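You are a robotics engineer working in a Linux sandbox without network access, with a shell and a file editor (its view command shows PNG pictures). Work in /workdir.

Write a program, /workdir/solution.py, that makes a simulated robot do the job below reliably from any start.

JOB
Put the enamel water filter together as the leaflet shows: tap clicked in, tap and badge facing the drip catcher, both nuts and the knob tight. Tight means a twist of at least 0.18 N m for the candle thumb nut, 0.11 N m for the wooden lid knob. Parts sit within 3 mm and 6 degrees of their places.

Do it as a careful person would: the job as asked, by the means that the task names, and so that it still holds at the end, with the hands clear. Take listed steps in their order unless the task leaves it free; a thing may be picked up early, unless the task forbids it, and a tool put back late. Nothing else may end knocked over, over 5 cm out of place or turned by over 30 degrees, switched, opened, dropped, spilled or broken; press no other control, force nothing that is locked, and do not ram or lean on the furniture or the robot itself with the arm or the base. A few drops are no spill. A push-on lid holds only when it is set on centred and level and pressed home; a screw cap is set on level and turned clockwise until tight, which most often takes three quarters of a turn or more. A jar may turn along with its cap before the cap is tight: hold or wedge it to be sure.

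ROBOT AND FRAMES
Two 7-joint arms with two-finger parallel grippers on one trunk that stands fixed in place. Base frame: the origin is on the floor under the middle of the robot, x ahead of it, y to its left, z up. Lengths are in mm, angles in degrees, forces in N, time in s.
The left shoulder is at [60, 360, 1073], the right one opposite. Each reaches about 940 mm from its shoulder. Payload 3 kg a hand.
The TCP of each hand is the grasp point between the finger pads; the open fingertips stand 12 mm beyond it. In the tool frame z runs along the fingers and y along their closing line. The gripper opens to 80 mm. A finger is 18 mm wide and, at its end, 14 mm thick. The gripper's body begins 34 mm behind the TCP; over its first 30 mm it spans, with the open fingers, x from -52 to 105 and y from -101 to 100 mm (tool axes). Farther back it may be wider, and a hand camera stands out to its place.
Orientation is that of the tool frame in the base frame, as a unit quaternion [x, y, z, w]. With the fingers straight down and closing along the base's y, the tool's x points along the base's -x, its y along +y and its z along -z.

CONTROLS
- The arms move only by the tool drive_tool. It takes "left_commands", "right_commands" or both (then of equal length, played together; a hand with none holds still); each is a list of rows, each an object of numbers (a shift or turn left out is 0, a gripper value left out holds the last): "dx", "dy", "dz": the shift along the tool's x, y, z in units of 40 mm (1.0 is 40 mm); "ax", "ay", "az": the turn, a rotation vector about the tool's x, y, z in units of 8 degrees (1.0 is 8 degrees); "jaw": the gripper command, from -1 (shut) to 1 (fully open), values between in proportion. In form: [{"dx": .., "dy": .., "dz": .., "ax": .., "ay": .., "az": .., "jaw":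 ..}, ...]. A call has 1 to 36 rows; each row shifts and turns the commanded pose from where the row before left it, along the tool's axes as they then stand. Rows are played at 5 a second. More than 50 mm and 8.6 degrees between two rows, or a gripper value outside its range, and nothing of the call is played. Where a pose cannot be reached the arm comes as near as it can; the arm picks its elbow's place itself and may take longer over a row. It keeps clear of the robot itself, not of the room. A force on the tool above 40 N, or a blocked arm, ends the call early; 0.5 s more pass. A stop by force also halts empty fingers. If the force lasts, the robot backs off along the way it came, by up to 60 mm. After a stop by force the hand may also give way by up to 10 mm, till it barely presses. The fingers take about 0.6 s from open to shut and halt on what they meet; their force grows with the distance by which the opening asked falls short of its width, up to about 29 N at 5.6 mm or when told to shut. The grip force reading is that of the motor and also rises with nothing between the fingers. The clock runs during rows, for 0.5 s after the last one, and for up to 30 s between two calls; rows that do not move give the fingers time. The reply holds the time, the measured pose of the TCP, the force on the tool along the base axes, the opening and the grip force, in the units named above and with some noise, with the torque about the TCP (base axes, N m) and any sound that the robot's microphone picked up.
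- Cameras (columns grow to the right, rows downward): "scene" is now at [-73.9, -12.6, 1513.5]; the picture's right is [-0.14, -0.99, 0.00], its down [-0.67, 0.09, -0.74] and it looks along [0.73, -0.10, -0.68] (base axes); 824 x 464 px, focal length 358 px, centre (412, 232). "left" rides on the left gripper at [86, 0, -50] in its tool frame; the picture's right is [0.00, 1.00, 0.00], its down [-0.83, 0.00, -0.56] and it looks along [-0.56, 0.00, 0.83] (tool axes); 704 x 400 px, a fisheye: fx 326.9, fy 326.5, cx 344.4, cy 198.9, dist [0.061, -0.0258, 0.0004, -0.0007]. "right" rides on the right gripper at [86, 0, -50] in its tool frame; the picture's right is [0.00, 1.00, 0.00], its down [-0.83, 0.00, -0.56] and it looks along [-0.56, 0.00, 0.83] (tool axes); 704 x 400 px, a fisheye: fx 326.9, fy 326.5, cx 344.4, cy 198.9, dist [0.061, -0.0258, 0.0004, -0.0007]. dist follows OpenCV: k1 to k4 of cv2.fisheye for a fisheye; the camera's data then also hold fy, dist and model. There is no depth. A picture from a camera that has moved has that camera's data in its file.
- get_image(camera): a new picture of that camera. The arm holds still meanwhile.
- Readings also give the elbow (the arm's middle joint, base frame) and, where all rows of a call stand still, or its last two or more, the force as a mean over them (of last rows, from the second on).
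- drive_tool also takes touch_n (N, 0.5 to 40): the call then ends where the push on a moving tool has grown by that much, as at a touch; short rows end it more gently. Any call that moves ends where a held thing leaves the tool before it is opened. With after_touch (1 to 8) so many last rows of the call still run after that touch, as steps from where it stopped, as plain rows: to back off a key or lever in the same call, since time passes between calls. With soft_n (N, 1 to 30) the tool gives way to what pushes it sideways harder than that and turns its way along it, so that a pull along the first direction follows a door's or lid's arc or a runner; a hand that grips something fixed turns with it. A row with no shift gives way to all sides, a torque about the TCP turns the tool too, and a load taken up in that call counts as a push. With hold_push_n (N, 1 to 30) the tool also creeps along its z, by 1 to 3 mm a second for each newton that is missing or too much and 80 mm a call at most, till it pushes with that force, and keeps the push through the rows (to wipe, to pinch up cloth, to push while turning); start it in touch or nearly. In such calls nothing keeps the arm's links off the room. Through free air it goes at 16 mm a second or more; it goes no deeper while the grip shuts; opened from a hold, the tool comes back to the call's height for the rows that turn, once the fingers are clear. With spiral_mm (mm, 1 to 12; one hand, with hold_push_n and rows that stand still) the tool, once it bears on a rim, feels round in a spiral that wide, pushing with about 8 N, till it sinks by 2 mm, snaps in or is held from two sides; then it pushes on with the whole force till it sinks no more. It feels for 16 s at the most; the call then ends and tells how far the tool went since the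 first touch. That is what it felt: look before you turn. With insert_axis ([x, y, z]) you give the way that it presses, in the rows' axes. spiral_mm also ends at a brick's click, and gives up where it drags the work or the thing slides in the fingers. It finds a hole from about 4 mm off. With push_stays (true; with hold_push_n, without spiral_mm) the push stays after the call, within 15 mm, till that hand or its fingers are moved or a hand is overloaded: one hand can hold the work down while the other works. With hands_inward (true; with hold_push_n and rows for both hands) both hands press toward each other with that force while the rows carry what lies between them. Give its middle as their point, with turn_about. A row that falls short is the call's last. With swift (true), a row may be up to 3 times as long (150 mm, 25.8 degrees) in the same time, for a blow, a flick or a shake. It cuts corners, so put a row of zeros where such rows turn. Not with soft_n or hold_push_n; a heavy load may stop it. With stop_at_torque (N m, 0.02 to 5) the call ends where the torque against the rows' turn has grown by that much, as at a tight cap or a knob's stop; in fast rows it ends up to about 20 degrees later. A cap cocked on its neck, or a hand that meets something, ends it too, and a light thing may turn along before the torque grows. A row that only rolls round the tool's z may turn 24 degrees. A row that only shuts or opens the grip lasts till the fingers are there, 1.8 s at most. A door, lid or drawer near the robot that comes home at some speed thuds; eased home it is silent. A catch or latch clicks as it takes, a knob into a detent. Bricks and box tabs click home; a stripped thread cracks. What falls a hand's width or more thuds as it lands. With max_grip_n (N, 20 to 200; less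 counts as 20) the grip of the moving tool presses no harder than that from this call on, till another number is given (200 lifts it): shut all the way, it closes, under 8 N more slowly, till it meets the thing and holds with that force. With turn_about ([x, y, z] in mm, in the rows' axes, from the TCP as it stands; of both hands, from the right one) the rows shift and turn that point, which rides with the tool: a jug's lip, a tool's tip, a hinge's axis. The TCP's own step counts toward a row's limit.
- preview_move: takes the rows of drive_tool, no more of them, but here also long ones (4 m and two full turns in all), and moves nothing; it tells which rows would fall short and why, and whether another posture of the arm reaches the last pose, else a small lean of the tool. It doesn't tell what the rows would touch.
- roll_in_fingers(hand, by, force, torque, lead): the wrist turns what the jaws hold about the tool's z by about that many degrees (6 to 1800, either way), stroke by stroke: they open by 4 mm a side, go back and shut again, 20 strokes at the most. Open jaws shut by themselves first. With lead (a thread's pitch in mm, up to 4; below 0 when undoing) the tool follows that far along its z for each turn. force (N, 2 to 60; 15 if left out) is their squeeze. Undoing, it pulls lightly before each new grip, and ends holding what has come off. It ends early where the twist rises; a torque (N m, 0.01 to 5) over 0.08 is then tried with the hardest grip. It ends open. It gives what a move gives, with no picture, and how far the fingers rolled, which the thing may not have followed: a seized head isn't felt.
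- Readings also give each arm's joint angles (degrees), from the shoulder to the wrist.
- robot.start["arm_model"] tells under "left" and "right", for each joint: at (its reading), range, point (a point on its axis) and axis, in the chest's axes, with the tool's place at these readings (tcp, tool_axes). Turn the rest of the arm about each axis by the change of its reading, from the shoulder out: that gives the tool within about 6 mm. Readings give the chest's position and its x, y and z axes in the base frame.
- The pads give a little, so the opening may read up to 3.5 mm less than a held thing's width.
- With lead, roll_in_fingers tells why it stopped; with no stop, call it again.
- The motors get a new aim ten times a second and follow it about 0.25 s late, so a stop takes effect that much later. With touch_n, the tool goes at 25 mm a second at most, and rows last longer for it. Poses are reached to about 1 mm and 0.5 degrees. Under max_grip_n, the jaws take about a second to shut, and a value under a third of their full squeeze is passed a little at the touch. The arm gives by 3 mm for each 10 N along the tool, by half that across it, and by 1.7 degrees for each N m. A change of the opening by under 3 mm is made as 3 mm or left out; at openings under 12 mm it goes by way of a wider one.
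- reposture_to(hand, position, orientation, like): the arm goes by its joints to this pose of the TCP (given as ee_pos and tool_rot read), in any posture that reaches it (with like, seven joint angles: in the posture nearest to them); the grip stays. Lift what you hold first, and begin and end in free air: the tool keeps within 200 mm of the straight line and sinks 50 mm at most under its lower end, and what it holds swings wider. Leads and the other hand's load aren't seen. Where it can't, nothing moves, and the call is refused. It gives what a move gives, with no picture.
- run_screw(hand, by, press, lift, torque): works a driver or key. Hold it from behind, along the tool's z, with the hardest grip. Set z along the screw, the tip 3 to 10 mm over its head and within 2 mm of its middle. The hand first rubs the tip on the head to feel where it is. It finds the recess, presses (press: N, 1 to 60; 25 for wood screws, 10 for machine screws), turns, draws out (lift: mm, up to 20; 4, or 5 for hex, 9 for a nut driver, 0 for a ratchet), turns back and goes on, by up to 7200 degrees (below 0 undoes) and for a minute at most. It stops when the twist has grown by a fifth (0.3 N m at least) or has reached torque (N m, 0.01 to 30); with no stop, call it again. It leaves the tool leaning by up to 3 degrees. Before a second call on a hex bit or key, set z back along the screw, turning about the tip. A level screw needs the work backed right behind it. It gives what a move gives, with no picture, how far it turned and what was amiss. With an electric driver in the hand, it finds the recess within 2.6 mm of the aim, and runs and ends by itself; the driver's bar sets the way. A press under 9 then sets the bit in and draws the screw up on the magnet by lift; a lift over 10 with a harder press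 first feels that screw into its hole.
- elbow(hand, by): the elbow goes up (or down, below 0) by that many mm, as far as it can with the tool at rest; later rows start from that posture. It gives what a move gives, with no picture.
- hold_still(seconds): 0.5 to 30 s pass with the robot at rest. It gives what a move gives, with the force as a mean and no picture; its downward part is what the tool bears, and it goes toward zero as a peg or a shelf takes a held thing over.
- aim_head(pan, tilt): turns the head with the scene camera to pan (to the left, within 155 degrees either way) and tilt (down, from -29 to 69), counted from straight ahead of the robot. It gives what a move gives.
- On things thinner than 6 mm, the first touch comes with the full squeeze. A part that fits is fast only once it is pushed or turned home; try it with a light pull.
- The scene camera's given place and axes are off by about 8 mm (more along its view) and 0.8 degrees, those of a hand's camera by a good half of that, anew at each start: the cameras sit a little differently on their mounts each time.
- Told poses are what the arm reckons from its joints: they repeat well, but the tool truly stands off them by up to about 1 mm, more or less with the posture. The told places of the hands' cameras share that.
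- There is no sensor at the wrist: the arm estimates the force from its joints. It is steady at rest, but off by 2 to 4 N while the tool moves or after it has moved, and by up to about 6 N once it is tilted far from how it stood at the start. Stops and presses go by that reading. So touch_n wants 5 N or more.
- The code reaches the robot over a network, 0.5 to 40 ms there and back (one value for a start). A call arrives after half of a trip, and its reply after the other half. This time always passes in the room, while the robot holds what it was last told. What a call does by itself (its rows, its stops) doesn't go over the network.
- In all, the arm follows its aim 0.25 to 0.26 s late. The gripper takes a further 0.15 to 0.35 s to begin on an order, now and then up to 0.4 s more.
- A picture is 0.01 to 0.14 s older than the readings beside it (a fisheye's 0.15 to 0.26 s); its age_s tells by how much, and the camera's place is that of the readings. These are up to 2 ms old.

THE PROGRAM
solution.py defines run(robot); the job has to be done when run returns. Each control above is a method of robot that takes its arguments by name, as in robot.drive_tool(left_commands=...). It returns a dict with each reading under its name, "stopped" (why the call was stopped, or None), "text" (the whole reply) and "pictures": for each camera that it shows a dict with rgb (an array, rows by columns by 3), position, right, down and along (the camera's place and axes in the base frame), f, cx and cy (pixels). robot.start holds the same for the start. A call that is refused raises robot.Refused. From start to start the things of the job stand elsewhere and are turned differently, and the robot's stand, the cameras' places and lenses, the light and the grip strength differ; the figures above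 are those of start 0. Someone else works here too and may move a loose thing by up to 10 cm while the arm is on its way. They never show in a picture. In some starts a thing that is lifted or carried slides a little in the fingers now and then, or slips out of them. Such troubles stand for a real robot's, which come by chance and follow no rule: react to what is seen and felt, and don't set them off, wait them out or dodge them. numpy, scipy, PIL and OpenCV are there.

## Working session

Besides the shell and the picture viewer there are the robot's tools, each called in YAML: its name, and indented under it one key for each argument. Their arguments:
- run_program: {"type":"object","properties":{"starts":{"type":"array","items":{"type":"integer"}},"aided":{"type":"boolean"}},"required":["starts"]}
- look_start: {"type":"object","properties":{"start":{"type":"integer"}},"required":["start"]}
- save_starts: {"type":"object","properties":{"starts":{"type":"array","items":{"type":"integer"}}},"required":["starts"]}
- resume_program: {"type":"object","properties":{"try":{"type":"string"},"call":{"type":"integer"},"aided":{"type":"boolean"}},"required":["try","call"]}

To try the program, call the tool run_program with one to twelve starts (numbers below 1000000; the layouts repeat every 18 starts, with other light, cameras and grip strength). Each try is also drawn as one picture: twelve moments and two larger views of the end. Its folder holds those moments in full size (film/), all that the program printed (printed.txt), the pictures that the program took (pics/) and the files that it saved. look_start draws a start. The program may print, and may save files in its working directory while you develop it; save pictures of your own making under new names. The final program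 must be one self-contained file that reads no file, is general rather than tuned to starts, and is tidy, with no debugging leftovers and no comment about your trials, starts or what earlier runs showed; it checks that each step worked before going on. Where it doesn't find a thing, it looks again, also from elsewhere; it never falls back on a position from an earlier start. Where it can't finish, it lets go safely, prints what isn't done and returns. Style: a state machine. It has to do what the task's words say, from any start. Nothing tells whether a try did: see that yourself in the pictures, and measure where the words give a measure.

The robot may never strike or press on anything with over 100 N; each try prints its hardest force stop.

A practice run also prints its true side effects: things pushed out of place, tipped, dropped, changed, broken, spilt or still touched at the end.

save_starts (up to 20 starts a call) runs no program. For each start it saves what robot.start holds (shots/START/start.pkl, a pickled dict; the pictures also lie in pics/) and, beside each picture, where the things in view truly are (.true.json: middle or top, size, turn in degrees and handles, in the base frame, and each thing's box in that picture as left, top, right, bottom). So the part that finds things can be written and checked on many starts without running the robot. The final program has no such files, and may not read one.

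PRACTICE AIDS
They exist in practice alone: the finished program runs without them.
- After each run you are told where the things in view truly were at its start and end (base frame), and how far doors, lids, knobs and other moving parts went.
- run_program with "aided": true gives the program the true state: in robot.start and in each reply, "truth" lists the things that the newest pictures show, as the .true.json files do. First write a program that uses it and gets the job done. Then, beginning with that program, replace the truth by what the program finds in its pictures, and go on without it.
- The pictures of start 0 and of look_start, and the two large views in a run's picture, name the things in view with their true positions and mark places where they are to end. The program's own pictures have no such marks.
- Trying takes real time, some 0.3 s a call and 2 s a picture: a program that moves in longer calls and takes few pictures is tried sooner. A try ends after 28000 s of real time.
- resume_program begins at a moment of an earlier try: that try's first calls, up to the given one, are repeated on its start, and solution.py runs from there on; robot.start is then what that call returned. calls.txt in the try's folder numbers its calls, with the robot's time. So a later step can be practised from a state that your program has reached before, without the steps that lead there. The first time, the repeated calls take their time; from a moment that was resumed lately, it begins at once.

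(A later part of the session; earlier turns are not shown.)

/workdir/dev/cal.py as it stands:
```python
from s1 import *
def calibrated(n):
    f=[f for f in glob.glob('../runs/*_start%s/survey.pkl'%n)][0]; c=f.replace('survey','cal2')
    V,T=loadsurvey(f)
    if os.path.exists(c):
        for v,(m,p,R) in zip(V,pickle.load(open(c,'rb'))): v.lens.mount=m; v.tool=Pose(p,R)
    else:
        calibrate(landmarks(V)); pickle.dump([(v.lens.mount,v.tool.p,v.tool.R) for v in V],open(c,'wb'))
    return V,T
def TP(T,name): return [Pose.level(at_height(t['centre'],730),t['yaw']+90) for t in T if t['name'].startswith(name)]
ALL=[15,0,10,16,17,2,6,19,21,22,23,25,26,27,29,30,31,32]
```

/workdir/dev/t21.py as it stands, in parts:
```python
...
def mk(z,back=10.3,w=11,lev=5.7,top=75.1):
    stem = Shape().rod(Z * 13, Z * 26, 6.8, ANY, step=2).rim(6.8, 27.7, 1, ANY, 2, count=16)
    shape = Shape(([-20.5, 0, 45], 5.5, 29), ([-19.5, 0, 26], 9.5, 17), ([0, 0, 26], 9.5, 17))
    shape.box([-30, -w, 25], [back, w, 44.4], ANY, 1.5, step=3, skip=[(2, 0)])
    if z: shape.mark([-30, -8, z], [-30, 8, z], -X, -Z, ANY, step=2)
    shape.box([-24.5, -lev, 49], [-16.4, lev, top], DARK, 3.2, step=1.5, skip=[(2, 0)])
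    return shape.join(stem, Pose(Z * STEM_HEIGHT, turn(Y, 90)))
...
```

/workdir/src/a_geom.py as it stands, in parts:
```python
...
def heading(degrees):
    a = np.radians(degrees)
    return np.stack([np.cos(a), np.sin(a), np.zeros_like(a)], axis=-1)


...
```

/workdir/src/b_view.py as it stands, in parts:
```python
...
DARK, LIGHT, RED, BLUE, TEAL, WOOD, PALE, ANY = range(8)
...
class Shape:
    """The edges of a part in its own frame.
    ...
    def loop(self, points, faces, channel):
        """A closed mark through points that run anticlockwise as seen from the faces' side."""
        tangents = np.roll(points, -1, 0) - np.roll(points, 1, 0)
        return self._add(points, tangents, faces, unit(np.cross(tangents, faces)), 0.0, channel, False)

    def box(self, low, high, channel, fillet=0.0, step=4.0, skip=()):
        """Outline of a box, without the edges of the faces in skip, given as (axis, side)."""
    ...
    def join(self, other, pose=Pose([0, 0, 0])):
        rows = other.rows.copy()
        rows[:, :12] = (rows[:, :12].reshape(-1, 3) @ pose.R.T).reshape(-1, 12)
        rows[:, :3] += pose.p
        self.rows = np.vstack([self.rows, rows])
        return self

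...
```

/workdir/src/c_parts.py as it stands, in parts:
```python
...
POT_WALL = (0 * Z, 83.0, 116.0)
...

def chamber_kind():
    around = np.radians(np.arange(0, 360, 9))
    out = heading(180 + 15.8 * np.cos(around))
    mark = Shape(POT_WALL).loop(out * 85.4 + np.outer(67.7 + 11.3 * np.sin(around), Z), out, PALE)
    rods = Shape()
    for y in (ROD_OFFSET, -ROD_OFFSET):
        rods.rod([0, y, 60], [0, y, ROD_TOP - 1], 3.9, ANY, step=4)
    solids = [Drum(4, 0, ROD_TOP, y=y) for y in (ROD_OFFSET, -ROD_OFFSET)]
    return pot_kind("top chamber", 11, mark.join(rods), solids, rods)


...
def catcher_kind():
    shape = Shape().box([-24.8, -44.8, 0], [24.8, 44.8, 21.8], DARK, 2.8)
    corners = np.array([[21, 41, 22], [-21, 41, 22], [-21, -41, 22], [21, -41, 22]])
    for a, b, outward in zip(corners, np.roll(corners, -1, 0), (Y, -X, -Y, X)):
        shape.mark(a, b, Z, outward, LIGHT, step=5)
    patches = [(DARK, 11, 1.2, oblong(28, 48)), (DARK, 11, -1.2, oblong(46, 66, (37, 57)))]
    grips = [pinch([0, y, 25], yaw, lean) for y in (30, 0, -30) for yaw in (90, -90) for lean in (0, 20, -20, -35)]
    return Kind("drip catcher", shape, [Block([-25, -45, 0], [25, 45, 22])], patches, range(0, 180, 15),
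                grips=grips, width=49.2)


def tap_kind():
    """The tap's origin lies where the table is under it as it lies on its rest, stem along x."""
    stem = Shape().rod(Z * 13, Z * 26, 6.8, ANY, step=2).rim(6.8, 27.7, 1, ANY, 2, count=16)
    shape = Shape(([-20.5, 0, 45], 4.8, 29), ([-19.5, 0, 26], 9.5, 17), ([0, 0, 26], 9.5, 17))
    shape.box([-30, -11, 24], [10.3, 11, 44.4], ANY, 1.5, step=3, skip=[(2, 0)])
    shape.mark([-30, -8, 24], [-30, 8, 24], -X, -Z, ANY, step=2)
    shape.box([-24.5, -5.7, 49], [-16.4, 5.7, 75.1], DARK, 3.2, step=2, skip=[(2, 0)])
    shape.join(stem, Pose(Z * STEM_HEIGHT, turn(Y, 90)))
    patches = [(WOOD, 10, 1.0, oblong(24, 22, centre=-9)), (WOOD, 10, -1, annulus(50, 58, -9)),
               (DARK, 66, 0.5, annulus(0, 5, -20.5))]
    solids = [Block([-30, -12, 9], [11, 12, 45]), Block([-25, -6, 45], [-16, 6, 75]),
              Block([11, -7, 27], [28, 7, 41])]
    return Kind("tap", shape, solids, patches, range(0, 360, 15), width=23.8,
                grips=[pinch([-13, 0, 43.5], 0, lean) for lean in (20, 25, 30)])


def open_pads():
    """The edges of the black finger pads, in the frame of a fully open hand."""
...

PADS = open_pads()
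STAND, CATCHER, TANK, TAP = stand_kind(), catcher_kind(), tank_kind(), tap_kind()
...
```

```bash
cd /workdir && cat dev/debug.py dev/lib.py dev/snap.py dev/show.py dev/k.py lg.sh; ls dev runs
```

```text
# ======== debugging aids (development only)
import time as _time
np.set_printoptions(suppress=True, precision=1, linewidth=200)
_NAMES={STAND:'oak filter stand',CATCHER:'drip catcher',TANK:'enamel tank',CHAMBER:'enamel top',TAP:'push-in tap',CANDLE:'filter candle',LID:'enamel lid',SEAL:'candle seal',NUT:'candle thumb nut',KNOB:'wooden lid knob'}
_S={'truth':[],'calls':0,'t':0,'pic':0}
class _Robot:
    def __init__(s,r): s.r=r; s.start=r.start; s.Refused=r.Refused
    def __getattr__(s,n):
        def f(**k):
            _S['calls']+=1
            rep=getattr(s.r,n)(**k)
            if 'time' in rep: _S['t']=rep['time']
            if n=='get_image': _S['truth']=rep.get('truth',[]); _S['pic']=_S['calls']
            for l in rep['text'].splitlines():
                if l.startswith('heard'): _log('   ',l)
            if rep.get('stopped') and 'as much as was asked' not in rep['stopped'] and 'torque' not in rep['stopped']: _log('    STOP',rep['stopped'][:110])
            return rep
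        return f
import builtins as _bi
def _log(*a):
    with open('log.txt','a') as f: _bi.print('%4d %4.0f'%(_S['calls'],_S['t']),*a,file=f)
def print(*a): _log('!!',*a); _bi.print(_S['calls'],' '.join(map(str,a))[:110])
def _true(kind,pose):
    c=[t for t in _S['truth'] if t['name'].startswith(_NAMES.get(kind,'??'))]
    if not c: return ''
    mid=pose(Z*(42 if kind is TAP else kind.height/2))
    t=min(c,key=lambda t:np.linalg.norm(mid-t['centre']))
    return 'err %s'%(mid-t['centre'])+('' if kind.round and not kind.mark else ' yaw %.1f'%wrap(pose.yaw-t['yaw']-90))+(' tilt %s'%t['tilt'] if t['tilt'] and kind is not TAP else '')
def _hand(p): y,l=hand_angles(p); return '%s yaw %.0f lean %.0f'%(p.p.round(),y,np.linalg.norm(l))
def _wrap(cls,name,after=None,before=None):
    f=getattr(cls,name)
    def g(self,*a,**k):
        if before: before(self,*a,**k)
        r=f(self,*a,**k)
        if after: after(r,self,*a,**k)
        return r
    g.__name__=name; setattr(cls,name,g)
_last=[None]
for _n in 'take_stock place_stand place_catcher place_tank fit_tap place_chamber place_seals place_candles fit_nuts square_up place_lid fit_knob inspect recover'.split():
    def _b(self,_n=_n):
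        if _last[0]!=_n: _log('==',_n)
        _last[0]=_n
    _wrap(Job,_n,before=_b)
_quiet=[0]
_wrap(Scene,'notice',before=lambda *a:_quiet.__setitem__(0,1),after=lambda *a:_quiet.__setitem__(0,0))
_wrap(Scene,'take_stock',before=lambda *a:_quiet.__setitem__(0,1),after=lambda r,s,v:(_quiet.__setitem__(0,0),_log('  stock missing',[p.kind.name for p in r])))
_wrap(Scene,'sight',after=lambda r,s,part,views,*a,**k:_quiet[0] or _log('    see',part.kind.name,'%d/%d'%(r.hits,r.expected),r.pose.p,'tilt %.1f'%r.pose.tilt if r.pose.tilt>.05 else '',_true(part.kind,r.pose)))
_wrap(Scene,'search',after=lambda r,s,part,views,*a:len(views)>1 or _log('    search',part.kind.name,r,part.pose.p,_true(part.kind,part.pose)))
_wrap(Scene,'find_yaw',after=lambda r,s,part,views:_log('    yaw',part.kind.name,r,'%.1f'%part.pose.yaw,_true(part.kind,part.pose)))
_wrap(Planner,'transfer',after=lambda r,s,part,*a,**k:_log('  plan',part.kind.name,*(('%.1f'%r.cost,r.arm.side,_hand(part.pose@r.grip),'->',_hand(r.goal@r.grip)) if r else ('NONE',))))
_wrap(Planner,'stand_target',after=lambda r,s:_log('  target',r.p,round(r.yaw),[p.kind.name for p in s.in_way(r)]))
_wrap(Worker,'lower',after=lambda r,s,arm,*a:_log('   lowered to %.1f above'%r,arm.pose.p,'F',arm.force,'open',arm.opening))
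def _held(r,s,arm,v):
    k=arm.load.kind; g=min(k.grips,key=lambda g:g.distance_to(arm.hold.inverse())+g.angle_to(arm.hold.inverse())); d=arm.hold@g; f=fit(k.held,arm.load.pose,[v],(.01,0,0,0,0,0),(2,),s.scene.screens(arm.load))
    _log('    hold',k.name,r,'%d/%d'%(f.hits,f.expected),d.p,Rotation.from_matrix(d.R).as_rotvec(degrees=True),_true(k,arm.load.pose))
_wrap(Worker,'check_hold',after=_held)
_wrap(Job,'confirm',after=lambda r,s,part,*a:_log('   confirm',part.kind.name,r))
_wrap(Job,'push_home',after=lambda r,s,arm,*a:_log('   pushed',r,arm.pose.p,arm.force))
def _pots():
    return ' '.join('%s %d'%(t['name'][-4:],t['yaw']+90) for t in _S['truth'] if t['centre'][2]>800 and t['name'][:6]=='enamel' or t['centre'][2]>1000)
_wrap(Job,'stroke',after=lambda r,s,arm,part,d,P:(d<=18 and arm.look(),_log('   stroke %d -> %d twist %.2f'%(d,s.turned[part],r),arm.pose.p[2],_pots() if d<=18 else '')))
_wrap(Arm,'press',after=lambda r,s,rows,*a,**k:len(rows)==5 and _log('   pressed',k,s.pose.p,s.force))
_wrap(Job,'square_up',after=lambda r,s:_log('   facing %.1f %.1f'%(s.facing(s.scene.tank),s.facing(s.scene.chamber)),_pots()))
import pickle as _pk
def _keep(r,s):
    with open('views.pkl','ab') as f: _pk.dump(dict(call=_S['calls'],side=s.side,p=s.pose.p,R=s.pose.R,opening=s.opening,joints=s.joints,mount=s.lens.mount,gains=s.lens.gains,truth=_S['truth']),f)
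_wrap(Arm,'look',after=_keep)
def _restore(job):
    sc=job.scene; used={}
    for arm in job.arms:
        m,g=_SNAP['lens'][arm.side]; arm.lens.mount,arm.lens.gains=np.array(m),np.array(g,np.float32)
        if arm.side==_SNAP['busy']: job.busy=arm
    def true(p):
        L=[v for n,v in _SNAP['T'].items() if n.startswith(_NAMES[p.kind])][0]; L=sorted(L,key=lambda t:t[0][2])
        k=used[p.kind]=used.get(p.kind,-1)+1; c,y=L[min(k,len(L)-1)]
        return Pose.level(np.array(c)-Z*(42 if p.kind is TAP else p.kind.height/2),y+90)
    names=dict(catcher=sc.catcher,tank=sc.tank,tap=sc.tap,chamber=sc.chamber,s0=sc.seals[0],s1=sc.seals[1],c0=sc.candles[0],c1=sc.candles[1],n0=sc.nuts[0],n1=sc.nuts[1],lid=sc.lid,knob=sc.knob)
    sc.stand.pose=true(sc.stand); job.target=sc.stand.pose; P=_SNAP['placed']
    if P and P[0].startswith('-'): P=list(names)[:list(names).index(P[0][1:])+1]
    for n,p in names.items():
        if n in P:
            p.set(Pose.level(at_height(true(p).p,p.goal.p[2]),[v for k,v in _SNAP['T'].items() if k.startswith(_NAMES[p.kind])][0][0][1]+90) if n in('tank','chamber','lid') else p.goal,True)
            if p.kind in (NUT,KNOB): job.tight.add(p)
        else: p.pose=true(p); p.pose=Pose(at_height(p.pose.p,TABLE),p.pose.R)
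    c,y=_SNAP['T']['tap rest'][0]; sc.rest.pose=Pose.level(at_height(c,TABLE),y+90)@Pose([8,0,0])
    sc.bare=(GRID[...,0]>535)&(GRID[...,1]>-520)
def run(robot):
    r=_Robot(robot)
    if '_SNAP' in globals(): r.start=robot.hold_still(seconds=0.5)
    job=Job(r)
    try:
        if '_SNAP' in globals():
            _restore(job); first=[job.take_stock]; job.take_stock=lambda:(job.__dict__.pop('take_stock'),job.place_stand)[1]
        experiment(job) if 'experiment' in globals() else job.run()
    finally: _log('end; cpu %.0f s'%_time.process_time())
import glob,json,os,sys,pickle
for f in sorted(glob.glob('/workdir/src/[a-f]_*.py')): exec(compile(open(f).read(),f,'exec'))
from PIL import Image
CAMR=np.array([[0,1,0],[-0.8274,0,-0.5616],[-0.5616,0,0.8274]]).T
def loadview(p,lens,opening=80,tool=None):
    c=json.load(open(p.replace('.png','.json'))); c['rgb']=np.array(Image.open(p).convert('RGB'))
    if tool is None:
        u,_,vt=np.linalg.svd(np.array([c[k] for k in ("right","down","along")])); R=(u@vt).T@CAMR.T; tool=Pose(c['position']-R@[86,0,-50],R)
    v=View(c,lens,tool,opening); v.name=p
    return v
def draw(v,items,sc=3,crop=True,pad=25,screens=()):
    im=cv2.resize(v.rgb.astype(np.uint8),None,fx=sc,fy=sc,interpolation=cv2.INTER_CUBIC); allp=[]
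    for shape,pose in items:
        pts,_,_=shape.contour(pose.inverse()(v.pose.p)); pts=pose(pts); pts=pts[v.sees(pts,screens)]
        if not len(pts): continue
        px=v.project(pts); allp.append(px)
        for p in px: cv2.circle(im,tuple(np.round(((p+.5)*sc-.5)*16).astype(int)),18,(255,255,0),-1,cv2.LINE_AA,4)
    if crop and allp:
        a=np.vstack(allp); lo=np.maximum(a.min(0)-pad,0).astype(int)*sc; hi=(a.max(0)+pad).astype(int)*sc
        im=im[lo[1]:hi[1],lo[0]:hi[0]]
    return im[::-1,::-1]
def sheet(ims,out='/workdir/pics/o.png',W=2000):
    x=y=h=0;pos=[]
    for c in ims:
        if x+c.shape[1]>W and x: x=0;y+=h+4;h=0
        pos.append((x,y));x+=c.shape[1]+4;h=max(h,c.shape[0])
    S=np.zeros((y+h,max(p[0]+c.shape[1] for p,c in zip(pos,ims)),3),np.uint8)
    for p,c in zip(pos,ims):S[p[1]:p[1]+c.shape[0],p[0]:p[0]+c.shape[1]]=c
    Image.fromarray(S).save(out)
np.set_printoptions(suppress=True,precision=2,linewidth=170)
def views(run):
    """{call: View} of a debug run"""
    d=glob.glob('/workdir/runs/%s*'%run)[0]; out={}; M=[]
    with open(d+'/views.pkl','rb') as f:
        while True:
            try: M.append(pickle.load(f))
            except EOFError: break
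    P=[p for p in sorted(glob.glob(d+'/pics/*.png'),key=lambda p:int(os.path.basename(p).split('_')[0])) if '/000_' not in p and 'scene' not in p]
    assert len(P)==len(M),(len(P),len(M))
    class L(dict):
        def __missing__(s,c):
            k=[m['call'] for m in M].index(c); m=M[k]; lens=Lens(); lens.mount,lens.gains=m['mount'],m['gains']
            v=loadview(P[k],lens,m['opening'],Pose(m['p'],m['R'])); v.side=m['side']; v.truth=m['truth']; s[c]=v; return v
    out=L(); out.calls=[m['call'] for m in M]; return out
def tpose(v,name,kind,k=0):
    t=[t for t in v.truth if t['name'].startswith(name)][k]
    return Pose.level(np.array(t['centre'])-Z*(42 if kind is TAP else kind.height/2),t['yaw']+90)
# snap.py run call  -> code that restores the job's state from the truth seen up to that call
import sys,glob,pickle,numpy as np
d=glob.glob('/workdir/runs/%s*'%sys.argv[1])[0]; lens={}; T={}
with open(d+'/views.pkl','rb') as f:
    while True:
        try: m=pickle.load(f)
        except EOFError: break
        if m['call']>int(sys.argv[2]): break
        lens[m['side']]=(m['mount'].round(2).tolist(),m['gains'].round(3).tolist()); busy=m['side']
        by={}
        for t in m['truth']: by.setdefault(t['name'],[]).append((list(t['centre']),t['yaw']))
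        for n,L in by.items():
            old=T.get(n,[]); two=n in('candle seal','filter candle','candle thumb nut')
            if not two or len(L)==2 or not old: T[n]=L
            elif len(old)==1: T[n]=L+[o for o in old if np.linalg.norm(np.subtract(o[0],L[0][0]))>20]
            else:
                k=int(np.argmin([np.linalg.norm(np.subtract(o[0],L[0][0])) for o in old])); old[k]=L[0]
print('_SNAP=%r'%dict(lens=lens,T=T,busy=busy,placed=sys.argv[3].split(',') if len(sys.argv)>3 else []))
from lib import *
# show.py run call[:x0,y0,x1,y1] ... (picture turned so that the fingers are on top)
V=views(sys.argv[1]); ims=[]
for a in sys.argv[2:]:
    c,_,box=a.partition(':'); c=min(V.calls,key=lambda k:abs(k-int(c))); im=V[c].rgb.astype(np.uint8)[::-1,::-1]
    if box: x0,y0,x1,y1=map(int,box.split(',')); im=im[y0:y1,x0:x1]; s=min(700/im.shape[1],500/im.shape[0])
    else: s=1
    im=cv2.resize(im,None,fx=s,fy=s,interpolation=cv2.INTER_CUBIC); cv2.putText(im,str(c),(4,16),0,.6,(255,255,0),2); ims.append(im)
sheet(ims,W=1420)
import pickle,glob,sys,numpy as np
np.set_printoptions(suppress=True,precision=1,linewidth=200)
def show(run,a,b):
  f=open(glob.glob('/workdir/runs/%s*'%run)[0]+'/views.pkl','rb')
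  while True:
    try: m=pickle.load(f)
    except EOFError: break
    if a<=m['call']<=b:
        print(run,m['call'],m['side'],m['p'],m['joints'],round(m['opening'],1),[(t['name'][-5:],t['centre'],t['yaw'],t['tilt']) for t in m['truth'] if any(n in t['name'] for n in sys.argv[1].split(','))])
for r in sys.argv[2:]:
    run,a,b=r.split(':'); show(run,int(a),int(b))
#!/bin/sh
# lg.sh run_start from-pattern [lines]
awk "/$2/{f=1} f" runs/$1*/log.txt | grep -v '  stock' | sed 's/  */ /g; s/\[ /[/g' | cut -c1-170 | head -${3:-60}
dev:
ba.py
base.py
cal.py
debug.py
e1.py
e2.py
e3.py
e4.py
geo.py
hist.py
k.py
lib.py
m1.pkl
m1.py
m2.py
m3.py
m4.py
meas.py
p1.py
pad.py
pad2.py
pad3.py
s1.py
s2.py
s3.py
s4.py
sheet.py
show.py
snap.py
sub.py
t1.py
t10.py
t11.py
t12.py
t13.py
t2.py
t20.py
t21.py
t22.py
t3.py
t4.py
t5.py
t6.py
t7.py
t8.py
t9.py
t_common.py
t_pick.py
v1.py
v10.py
v11.py
v12.py
v13.py
v14.py
v15.py
v2.py
v3.py
v4.py
v5.py
v6.py
v7.py
v8.py
v9.py
x1.py
x2.py
x3.py
x4.py
zoom.py

runs:
002_start1
003_start1
004_start1
005_start1
006_start1
006_start8
007_start1
008_start3
009_start3
010_start3
011_start3
012_start3
013_start3
014_start3
015_start3
016_start3
017_start3
018_start3
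019_start3
020_start3
021_start3
022_start3
023_start3
024_start3
025_start3
026_start3
027_start3
028_start3
029_start0
029_start1
029_start2
029_start3
029_start4
029_start5
029_start6
029_start7
029_start8
030_start15
031_start0
031_start10
031_start16
031_start17
031_start2
031_start6
032_start19
032_start21
032_start22
032_start23
032_start25
032_start26
032_start27
032_start29
032_start30
032_start31
032_start32
033_start3
034_start3
035_start3
036_start3
037_start3
038_start3
039_start3
040_start3
041_start3
042_start0
042_start1
042_start2
042_start4
042_start5
042_start6
043_start6
```

```bash
cd /workdir && ./lg.sh 042_start1 '== fit_nuts' 140 | cut -c1-130; cat dev/x4.py; cat dev/s4.py
```

```text
 468 764 == fit_nuts
 468 764 plan thumb nut 4.2 right [636. -374. 746.] yaw 0 lean 0 -> [700. 59. 1025.] yaw 98 lean 0
 472 770 see thumb nut 60/60 [635.3 -373.6 730.8] err [0.3 -0.6 0.8]
 476 777 see thumb nut 59/60 [635.6 -373.2 730.6] err [0.6 -0.2 0.6]
 486 794 hold thumb nut True 44/46 [0.2 0. -0.8] [0.2 -0.5 0.5] err [0.5 -1. 1.5] tilt 1
 486 794 see filter candle 70/80 [699.5 59.7 930.2] err [0.5 0.7 0.2]
 492 800 hold thumb nut True 46/46 [0.1 0. -1. ] [0.2 -0.5 0.5] err [0.2 -0.5 0.9]
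 492 800 see filter candle 50/69 [699.2 59.6 930.6] err [0.2 0.6 0.6]
 494 804 lowered to 4.9 above [699. 59.6 1029.9] F [1.1 -0.2 1.3] open 28.8
 495 805 pressed {} [699.1 58.7 1025.8] [0. -1.4 6.7]
 497 806 hold thumb nut True 46/46 [0.3 -0. -1.1] [0.2 -0.5 0.5] err [0.3 -0.5 1.9]
 508 828 stroke 280 -> 279 twist 0.00 1026.0 
 518 850 stroke 280 -> 559 twist 0.00 1025.2 
 527 871 stroke 280 -> 839 twist 0.01 1023.8 
 536 893 stroke 280 -> 1119 twist 0.01 1023.2 
 542 912 stroke 280 -> 1399 twist -0.03 1022.2 
 552 935 stroke 280 -> 1679 twist -0.04 1021.3 
 560 956 stroke 280 -> 1959 twist 0.03 1018.8 
 569 971 stroke 85 -> 2045 twist 0.00 1020.7 
 578 985 stroke 30 -> 2074 twist -0.02 1018.2 
 585 996 stroke 30 -> 2104 twist -0.02 1018.0 
 594 1009 stroke 30 -> 2134 twist -0.01 1016.7 
 602 1020 stroke 30 -> 2164 twist 0.07 1017.7 
 611 1033 stroke 30 -> 2194 twist 0.19 1015.9 
 621 1046 stroke 18 -> 2212 twist 0.19 1015.1 tank 7 mber 8 nut -80
 632 1060 stroke 18 -> 2229 twist 0.10 1015.7 tank 6 mber 7 nut -83
 642 1072 stroke 18 -> 2247 twist 0.17 1015.6 tank 6 mber 7 nut -88
 653 1086 stroke 18 -> 2264 twist 0.20 1016.0 tank 6 mber 7 nut -89
 664 1099 stroke 18 -> 2281 twist 0.25 1016.6 tank 6 mber 5 nut 269
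 675 1113 stroke 18 -> 2299 twist 0.21 1017.4 tank 6 mber 5 nut 268
 686 1126 stroke 18 -> 2316 twist 0.20 1018.2 tank 5 mber 4 nut 267
 697 1140 stroke 18 -> 2334 twist 0.23 1016.5 tank 5 mber 3 nut 266
 708 1154 stroke 18 -> 2352 twist 0.13 1017.1 tank 5 mber 3 nut 266
 719 1167 stroke 18 -> 2369 twist 0.27 1016.5 tank 5 mber 3 nut 265
 730 1181 stroke 18 -> 2386 twist 0.14 1016.4 tank 5 mber 3 nut 265
 740 1194 stroke 18 -> 2404 twist 0.23 1018.3 tank 5 mber 3 nut 265
 751 1208 stroke 18 -> 2422 twist 0.26 1016.6 tank 5 mber 3 nut 265
 752 1209 plan thumb nut 2.4 right [577. -241. 746.] yaw 15 lean 0 -> [711. -20. 1025.] yaw 113 lean 0
 756 1216 see thumb nut 60/60 [577.3 -240.8 730.8] err [0.3 -0.8 0.8]
 760 1223 see thumb nut 55/60 [577.3 -240.3 731.1] err [0.3 -0.3 1.1]
 768 1238 hold thumb nut True 39/43 [-0. 0.2 -1.8] [0.2 0.1 0.1] err [0.4 0. 1.9]
 768 1238 see filter candle 31/60 [702.6 -19.1 928. ] err [-1.4 2.9 -2. ]
 774 1243 hold thumb nut True 27/43 [0. 0.2 -1.6] [0.2 0.1 0.1] err [-0.4 -0.7 0.6]
 774 1243 see filter candle 20/44 [703.2 -18.6 929.7] err [-0.8 3.4 -0.3]
 780 1248 hold thumb nut True 29/44 [-0. 0.1 -1.8] [0.2 0.1 0.1] err [-0.1 -0.6 1.8]
 780 1248 see filter candle 10/41 [705.1 -18.3 930.5] err [1.1 3.7 0.5]
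 780 1248 !! fit_nuts: the filter candle is not where it was seen last
 780 1248 == recover
 784 1256 hold thumb nut True 35/43 [-0. 0.2 -1.8] [0.2 0.1 0.1] err [-0.1 -0.2 1.1]
 786 1262 lowered to 1.0 above [577.8 -240.1 745.2] F [0.2 -2. 1.6] open 28.2
 790 1267 see thumb nut 59/60 [577.8 -240.2 731. ] err [0.8 -0.2 1. ]
 790 1267 == take_stock
 812 1295 == place_stand
 812 1295 == place_catcher
 812 1295 == place_tank
 812 1295 == fit_tap
 812 1295 == place_chamber
 812 1295 == place_seals
 812 1295 == place_candles
 812 1295 == fit_nuts
 812 1295 plan thumb nut 2.3 right [577. -241. 746.] yaw 135 lean 0 -> [711. -20. 1025.] yaw 98 lean 0
 816 1302 see thumb nut 59/60 [577.8 -240.1 731.1] err [0.8 -0.1 1.1]
 820 1309 see thumb nut 54/60 [577.6 -239.8 731.1] err [0.6 0.2 1.1]
 828 1323 hold thumb nut True 31/42 [0.1 -0. -0.9] [-0.1 -0.2 -0. ] err [0.6 -0.7 1.2]
 828 1323 see filter candle 41/60 [704.5 -21.9 930.3] err [0.5 0.1 0.3]
 834 1328 hold thumb nut True 26/43 [-0. 0.1 -1.1] [-0.1 -0.2 -0. ] err [0.3 -0.1 0.9]
 834 1328 see filter candle 13/43 [704.9 -17. 929.4] err [0.9 5. -0.6]
 839 1332 hold thumb nut True 27/43 [0. 0.1 -1.2] [-0.1 -0.2 -0. ] err [0. -0.2 1.5]
 839 1332 see filter candle 8/43 [705. -18.3 930.1] err [1. 3.7 0.1]
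 839 1332 !! fit_nuts: the filter candle is not where it was seen last
 839 1332 == recover
 843 1342 hold thumb nut True 40/44 [0.1 -0.2 -0.9] [-0.1 -0.2 -0. ] err [0.7 0.3 1.3]
 845 1349 lowered to 0.7 above [578.6 -239.6 745.8] F [0. 0.1 -0.3] open 28.2
 849 1353 see thumb nut 60/60 [578.4 -239.8 731. ] err [0.4 0.2 1. ]
 849 1353 == take_stock
 871 1379 == place_stand
 871 1379 == place_catcher
 871 1379 == place_tank
 871 1379 == fit_tap
 871 1379 == place_chamber
 871 1379 == place_seals
 871 1379 == place_candles
 871 1379 == fit_nuts
 871 1379 plan thumb nut 2.3 right [578. -241. 746.] yaw -0 lean 0 -> [711. -20. 1025.] yaw 83 lean 0
 875 1384 see thumb nut 60/60 [578.2 -240.2 731. ] err [0.2 -0.2 1. ]
 879 1391 see thumb nut 58/60 [578.4 -239.7 730.9] err [0.4 0.3 0.9]
 888 1407 hold thumb nut True 35/44 [0.3 0.1 -0.9] [-0.3 -0.1 0. ] err [0.7 -0.4 0.9]
 888 1407 see filter candle 28/60 [704.6 -17.3 926.7] err [0.6 4.7 -3.3]
 894 1412 hold thumb nut True 30/44 [0.2 0.1 -1. ] [-0.3 -0.1 0. ] err [0.6 -0. 1.1]
 894 1412 see filter candle 22/46 [704.9 -19. 929.5] err [0.9 3. -0.5]
 899 1416 hold thumb nut True 36/44 [0.3 0. -0.8] [-0.3 -0.1 0. ] err [-0.2 -0.5 1.5]
 899 1416 see filter candle 20/45 [705.5 -18.4 930.1] err [1.5 3.6 0.1]
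 904 1422 lowered to 7.0 above [710.9 -20.2 1031.6] F [-1. 1. 1.4] open 28.2
 905 1424 pressed {} [711. -20.2 1031.5] [-1.7 0.5 7.2]
 907 1425 hold thumb nut True 35/42 [0.2 -0. -0.8] [-0.3 -0.1 0. ] err [0. -0.2 1.3] tilt 1
 908 1437 STOP stopped in row 5 (right hand): it sank and bears again, or is held from two sides; the commanded pose is now t
 908 1437 pressed {'spiral_mm': 4} [705.2 -20.6 1025.4] [0. -0.6 -0.3]
 910 1438 hold thumb nut True 22/42 [0.2 -0.1 -1.1] [-0.3 -0.1 0. ] err [0.2 -0.8 1.5]
 921 1459 stroke 280 -> 280 twist 0.02 1025.4 
 930 1483 stroke 280 -> 560 twist -0.02 1024.0 
 940 1505 stroke 280 -> 840 twist -0.04 1023.5 
 948 1528 stroke 280 -> 1120 twist 0.02 1022.6 
 955 1550 stroke 280 -> 1400 twist 0.03 1021.1 
 964 1571 stroke 280 -> 1680 twist -0.01 1020.9 
 971 1591 stroke 280 -> 1960 twist -0.03 1018.2 
 980 1606 stroke 84 -> 2044 twist -0.02 1019.2 
 989 1620 stroke 30 -> 2074 twist 0.03 1018.7 
 998 1633 stroke 30 -> 2104 twist -0.03 1019.0 
1007 1646 stroke 30 -> 2134 twist -0.01 1018.7 
1016 1659 stroke 30 -> 2164 twist 0.12 1018.0 
1027 1673 stroke 18 -> 2182 twist 0.10 1016.9 tank 5 mber 3 nut 91 nut 265
1038 1686 stroke 18 -> 2200 twist 0.18 1017.4 tank 5 mber 3 nut 83 nut 265
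1048 1699 stroke 18 -> 2217 twist 0.16 1017.1 tank 5 mber 3 nut 81 nut 264
1059 1713 stroke 18 -> 2235 twist 0.22 1016.8 tank 5 mber 3 nut 81 nut 264
1070 1726 stroke 18 -> 2252 twist 0.29 1016.6 tank 5 mber 1 nut 79 nut 262
1071 1728 == square_up
1074 1733 see stand 99/109 [663.9 12.5 731.2] err [0.9 -0.5 1.2] yaw -0.2
1074 1733 see tap 25/77 [591.7 0.3 796.3] err [4.7 -7.7 1.3] yaw -0.2
1077 1736 see top chamber 75/91 [705.1 18.9 907.3] err [0.1 -0.1 1.3] yaw 7.0
1077 1736 see filter candle 47/74 [705.8 58.4 930.4] err [0.8 -0.6 0.4]
1077 1736 see filter candle 45/66 [707.2 -21.3 929.9] err [1.2 -0.3 -0.1]
1077 1736 plan top chamber 1.6 left [622. 17. 1006.] yaw -89 lean 0 -> [622. 9. 1006.] yaw -83 lean 0
1082 1746 see top chamber 85/93 [704.5 18.7 905.8] err [-0.5 -0.3 -0.2] yaw 0.0
1086 1753 see top chamber 51/66 [704.6 19.1 906.8] err [-0.4 0.1 0.8] yaw 0.0
1094 1765 facing 1.5 0.0 tank 5 mber 1 nut 79 nut 262
1097 1771 see stand 109/117 [663.3 11.9 730.1] err [0.3 -1.1 0.1] yaw -0.3
1097 1771 see tap 19/74 [590.1 -0.6 796.8] err [3.1 -8.6 1.8] yaw -0.3
1100 1774 see top chamber 74/91 [704.3 17.6 906. ] err [-0.7 -0.4 -0. ] yaw 0.7
1100 1774 see filter candle 43/64 [700.7 56.9 929.8] err [-0.3 -0.1 -0.2]
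1100 1774 see filter candle 44/68 [709.1 -22.1 929.5] err [0.1 -0.1 -0.5]
1100 1774 facing 1.5 -0.7 tank 5 mber 6 nut 84 nut 268
1100 1774 == place_lid
1103 1776 see top chamber 66/78 [704.3 17.6 906.2] err [-0.7 -0.4 0.2] yaw 0.0
1103 1776 plan lid 1.2 left [745. 580. 770.] yaw 0 lean 0 -> [704. 18. 1059.] yaw -84 lean 0
1107 1783 see lid 77/77 [745.8 580.2 729.6] err [0.8 -0.8 0.1]
1111 1790 see lid 45/48 [745.8 580.6 729.7] err [0.8 -0.4 0.2]
1121 1808 hold lid True 41/44 [-0.4 0.2 0. ] [0.3 -0.1 -0.3] err [0.1 -1.3 0.2]
1121 1808 see top chamber 7/16 [701.9 20.5 905.8] err [-3.1 2.5 -0.2] yaw 0.0
1127 1813 hold lid True 43/46 [-0.3 0.1 -0. ] [0.3 -0.2 -0.3] err [0.4 -1.4 0.3]
1127 1813 see top chamber 6/16 [703.1 20.7 906. ] err [-1.9 2.7 0. ] yaw 0.0
def experiment(job):
    arm=job.arms[1]; tank=job.scene.tank
    g=hand([779,-76,905],63,30*heading(63))
    for k in range(2):
        arm.move(g.shifted(Z*60)); _log('hover',arm.pose.p,arm.force,arm.joints, arm.stretch(g))
        r=arm.move(g,speed=CREEP,touch_n=10); _log('down',r,arm.stopped,arm.pose.p,arm.force,arm.joints)
        arm.settle(g); _log('settled',arm.pose.p,arm.force,arm.pose.angle_to(g)); arm.look(); _log(_pots())
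    arm.jaws(0); _log('shut',arm.pose.p,arm.force,arm.opening); arm.look(); _log(_S['truth'][:0],[(t['centre'],t['yaw']) for t in _S['truth'] if 'tank' in t['name']])
from cal import *
for n in ALL:
    V,T=calibrated(n); sc=Scene(); used={}
    N=dict(NAMES); N[TANK]='enamel tank'; N[CHAMBER]='enamel top'
    for p in sc.parts:
        k=used[p.kind]=used.get(p.kind,-1)+1; p.pose=TP(T,N[p.kind])[k]
    t=sc.tap.pose; sc.tap.pose=None; ok=sc.search(sc.tap,V); r=sc.sight(sc.tap,V) if ok else None
    print(n,ok and (sc.tap.pose.p-t.p,round(wrap(sc.tap.pose.yaw-t.yaw),1),r.hits,r.expected,round(r.support,2)))
```

```bash
cd /workdir && grep -h -E 'stroke|== ' runs/042_start0/log.txt | sed -n '/fit_nuts/,$p' | cut -c1-110 | head -90
```

```text
 445  770 == fit_nuts
 485  829    stroke 280 -> 280 twist -0.04 1025.6 
 494  851    stroke 280 -> 559 twist -0.02 1026.4 
 503  873    stroke 280 -> 839 twist -0.05 1025.7 
 511  894    stroke 280 -> 1119 twist 0.01 1023.8 
 521  916    stroke 280 -> 1399 twist 0.02 1022.8 
 531  938    stroke 280 -> 1679 twist -0.02 1023.2 
 539  957    stroke 280 -> 1960 twist 0.04 1020.5 
 548  972    stroke 84 -> 2044 twist -0.07 1022.0 
 555  984    stroke 30 -> 2074 twist 0.01 1022.2 
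 562  995    stroke 30 -> 2104 twist -0.02 1020.6 
 571 1007    stroke 30 -> 2134 twist 0.00 1021.8 
 580 1020    stroke 30 -> 2164 twist 0.06 1020.2 
 589 1032    stroke 30 -> 2193 twist 0.34 1019.9 
 598 1044    stroke 18 -> 2211 twist -0.01 1019.5 tank -1 mber -4  nut -78
 605 1055    stroke 30 -> 2240 twist 0.36 1019.9 
 615 1067    stroke 18 -> 2258 twist 0.08 1018.9 tank -2 mber -6  nut -82
 626 1080    stroke 18 -> 2276 twist 0.06 1019.5 tank -2 mber -6  nut -82
 635 1093    stroke 30 -> 2305 twist 0.30 1018.6 
 646 1107    stroke 18 -> 2323 twist 0.08 1019.6 tank -2 mber -6  nut -83
 657 1120    stroke 18 -> 2340 twist -0.11 1020.8 tank -2 mber -6  nut -83
 666 1132    stroke 30 -> 2370 twist 0.31 1019.6 
 677 1146    stroke 18 -> 2387 twist 0.11 1020.3 tank -2 mber -6  nut -83
 687 1158    stroke 18 -> 2405 twist 0.12 1021.3 tank -2 mber -7  nut -84
 698 1171    stroke 18 -> 2423 twist 0.15 1020.9 tank -3 mber -7  nut -84
 709 1184    stroke 18 -> 2441 twist 0.17 1020.2 tank -2 mber -6  nut -84
 720 1198    stroke 18 -> 2458 twist 0.02 1020.6 tank -2 mber -6  nut -84
 729 1210    stroke 30 -> 2488 twist 0.29 1017.7 
 740 1224    stroke 18 -> 2505 twist 0.16 1022.2 tank -2 mber -6  nut -84
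 751 1237    stroke 18 -> 2523 twist 0.11 1019.4 tank -2 mber -6  nut -85
 762 1251    stroke 18 -> 2541 twist 0.10 1020.4 tank -3 mber -7  nut -85
 773 1264    stroke 18 -> 2558 twist 0.11 1021.5 tank -2 mber -6  nut -85
 784 1277    stroke 18 -> 2576 twist 0.09 1019.6 tank -2 mber -6  nut -85
 795 1291    stroke 18 -> 2594 twist 0.06 1020.5 tank -2 mber -7  nut -85
 804 1303    stroke 30 -> 2624 twist 0.23 1018.1 
 814 1315    stroke 18 -> 2641 twist 0.02 1019.1 tank -2 mber -7  nut -86
 823 1328    stroke 30 -> 2671 twist 0.06 1018.5 
 830 1339    stroke 30 -> 2701 twist 0.13 1018.1 
 841 1352    stroke 18 -> 2719 twist 0.12 1019.7 tank -3 mber -7  nut -86
 852 1366    stroke 18 -> 2736 twist 0.20 1020.4 tank -3 mber -7  nut -86
 863 1379    stroke 18 -> 2754 twist 0.17 1021.0 tank -3 mber -7  nut -86
 863 1379 == recover
 865 1384 == take_stock
 891 1419 == place_stand
 891 1419 == place_catcher
 891 1419 == place_tank
 891 1419 == fit_tap
 891 1419 == place_chamber
 891 1419 == place_seals
 891 1419 == place_candles
 891 1419 == fit_nuts
 904 1436    stroke 30 -> 2784 twist 0.05 1018.4 
 913 1449    stroke 30 -> 2814 twist -0.05 1019.2 
 922 1461    stroke 30 -> 2844 twist -0.07 1018.2 
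 931 1474    stroke 30 -> 2874 twist -0.12 1019.3 
 940 1486    stroke 30 -> 2905 twist -0.11 1016.7 
 949 1499    stroke 30 -> 2935 twist 0.02 1016.9 
 958 1511    stroke 30 -> 2965 twist 0.08 1018.4 
 968 1524    stroke 18 -> 2983 twist 0.19 1019.8 tank -3 mber -11  nut 269
 979 1538    stroke 18 -> 3000 twist 0.24 1018.0 tank -3 mber -12  nut 268
 990 1551    stroke 18 -> 3018 twist 0.18 1020.1 tank -3 mber -12  nut 267
1001 1564    stroke 18 -> 3035 twist 0.20 1021.0 tank -3 mber -12  nut 267
1012 1578    stroke 18 -> 3053 twist 0.33 1023.4 tank -2 mber -12  nut 266
1037 1615 == recover
1048 1638 == take_stock
1073 1669 == place_stand
1073 1669 == place_catcher
1073 1669 == place_tank
1073 1669 == fit_tap
1073 1669 == place_chamber
1073 1669 == place_seals
1073 1669 == place_candles
1073 1669 == fit_nuts
1097 1703 == recover
1108 1726 == take_stock
1134 1760 == place_stand
1134 1760 == place_catcher
1134 1760 == place_tank
1134 1760 == fit_tap
1134 1760 == place_chamber
1134 1760 == place_seals
1134 1760 == place_candles
1134 1760 == fit_nuts
1157 1793 == recover
1168 1816 == take_stock
1193 1847 == place_stand
1193 1847 == place_catcher
1193 1847 == place_tank
1193 1847 == fit_tap
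1193 1847 == place_chamber
```

```bash
cd /workdir && cat > /tmp/e1.py <<'EOF'
import sys; sys.path.insert(0,'/workdir/dev'); from sub import sub
# ---- models
sub('src/c_parts.py','''    shape.box([-30, -11, 24], [10.3, 11, 44.4], ANY, 1.5, step=3, skip=[(2, 0)])
    shape.mark([-30, -8, 24], [-30, 8, 24], -X, -Z, ANY, step=2)
    shape.box([-24.5, -5.7, 49], [-16.4, 5.7, 75.1], DARK, 3.2, step=2, skip=[(2, 0)])''',
'''    shape.box([-30, -11.3, 25], [11.3, 11.3, 44.4], ANY, 1.5, step=3, skip=[(2, 0)])
    shape.mark([-30, -8, 28], [-30, 8, 28], -X, -Z, ANY, step=2)
    shape.box([-24.5, -5.7, 49], [-16.4, 5.7, 75.1], DARK, 3.2, step=1.5, skip=[(2, 0)])''')
sub('src/c_parts.py','([-20.5, 0, 45], 4.8, 29)','([-20.5, 0, 45], 5.5, 29)')
sub('src/c_parts.py','''    shape = Shape().box([-24.8, -44.8, 0], [24.8, 44.8, 21.8], DARK, 2.8)
''','''    shape = Shape(*[(Y * y + Z, 23, 20) for y in (-21, 0, 21)])
    shape.box([-24.8, -44.8, 0], [24.8, 44.8, 21.8], DARK, 2.8)
''')
sub('src/c_parts.py','''def chamber_kind():
    around = np.radians(np.arange(0, 360, 9))
    out = heading(180 + 15.8 * np.cos(around))
    mark = Shape(POT_WALL).loop(out * 85.4 + np.outer(67.7 + 11.3 * np.sin(around), Z), out, PALE)
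    rods = Shape()
''','''def badge_shape():
    around = np.radians(np.arange(0, 360, 9))
    out = heading(180 + 15.8 * np.cos(around))
    return Shape(POT_WALL).loop(out * 85.4 + np.outer(67.7 + 11.3 * np.sin(around), Z), out, PALE)


def chamber_kind():
    rods = Shape()
''')
sub('src/c_parts.py','mark.join(rods), solids, rods)','badge_shape().join(rods), solids, rods)')
sub('src/c_parts.py','PADS = open_pads()','PADS, BADGE = open_pads(), badge_shape()')
EOF
python3 /tmp/e1.py && cd dev && time python3 s4.py
```

```text
15 (array([0.02, 0.51, 0.  ]), np.float64(1.7), 186, 244, 0.76)
0 (array([ 0.68, -0.41,  0.  ]), np.float64(-2.6), 324, 422, 0.77)
10 (array([ 0.53, -1.15,  0.  ]), np.float64(-0.6), 287, 361, 0.8)
16 (array([ 1.12, -1.85,  0.  ]), np.float64(0.0), 280, 341, 0.82)
17 (array([ 1.04, -0.5 ,  0.  ]), np.float64(-0.7), 276, 330, 0.84)
2 (array([ 0.46, -0.18,  0.  ]), np.float64(0.3), 326, 401, 0.81)
6 (array([0.44, 1.48, 0.  ]), np.float64(1.9), 297, 374, 0.79)
19 (array([ 0.05, -0.36,  0.  ]), np.float64(-0.6), 224, 272, 0.82)
21 (array([0.72, 0.94, 0.  ]), np.float64(-0.4), 313, 380, 0.82)
22 (array([ 1.34, -0.47,  0.  ]), np.float64(-1.2), 255, 342, 0.75)
23 (array([ 1.24, -0.09,  0.  ]), np.float64(-0.1), 228, 272, 0.84)
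25 (array([1.31, 0.1 , 0.  ]), np.float64(-0.8), 321, 390, 0.82)
26 (array([ 1.7 , -0.24,  0.  ]), np.float64(-0.9), 337, 396, 0.85)
27 (array([ 0.43, -0.67,  0.  ]), np.float64(-2.3), 256, 345, 0.74)
29 (array([ 0.49, -0.11,  0.  ]), np.float64(-1.6), 301, 377, 0.8)
30 (array([0.88, 0.73, 0.  ]), np.float64(1.8), 192, 232, 0.83)
31 (array([0.38, 0.27, 0.  ]), np.float64(-0.3), 303, 377, 0.8)
32 (array([ 0.17, -0.74,  0.  ]), np.float64(-1.4), 263, 342, 0.77)
real	1m11.067s
user	1m10.598s
sys	0m0.393s
```

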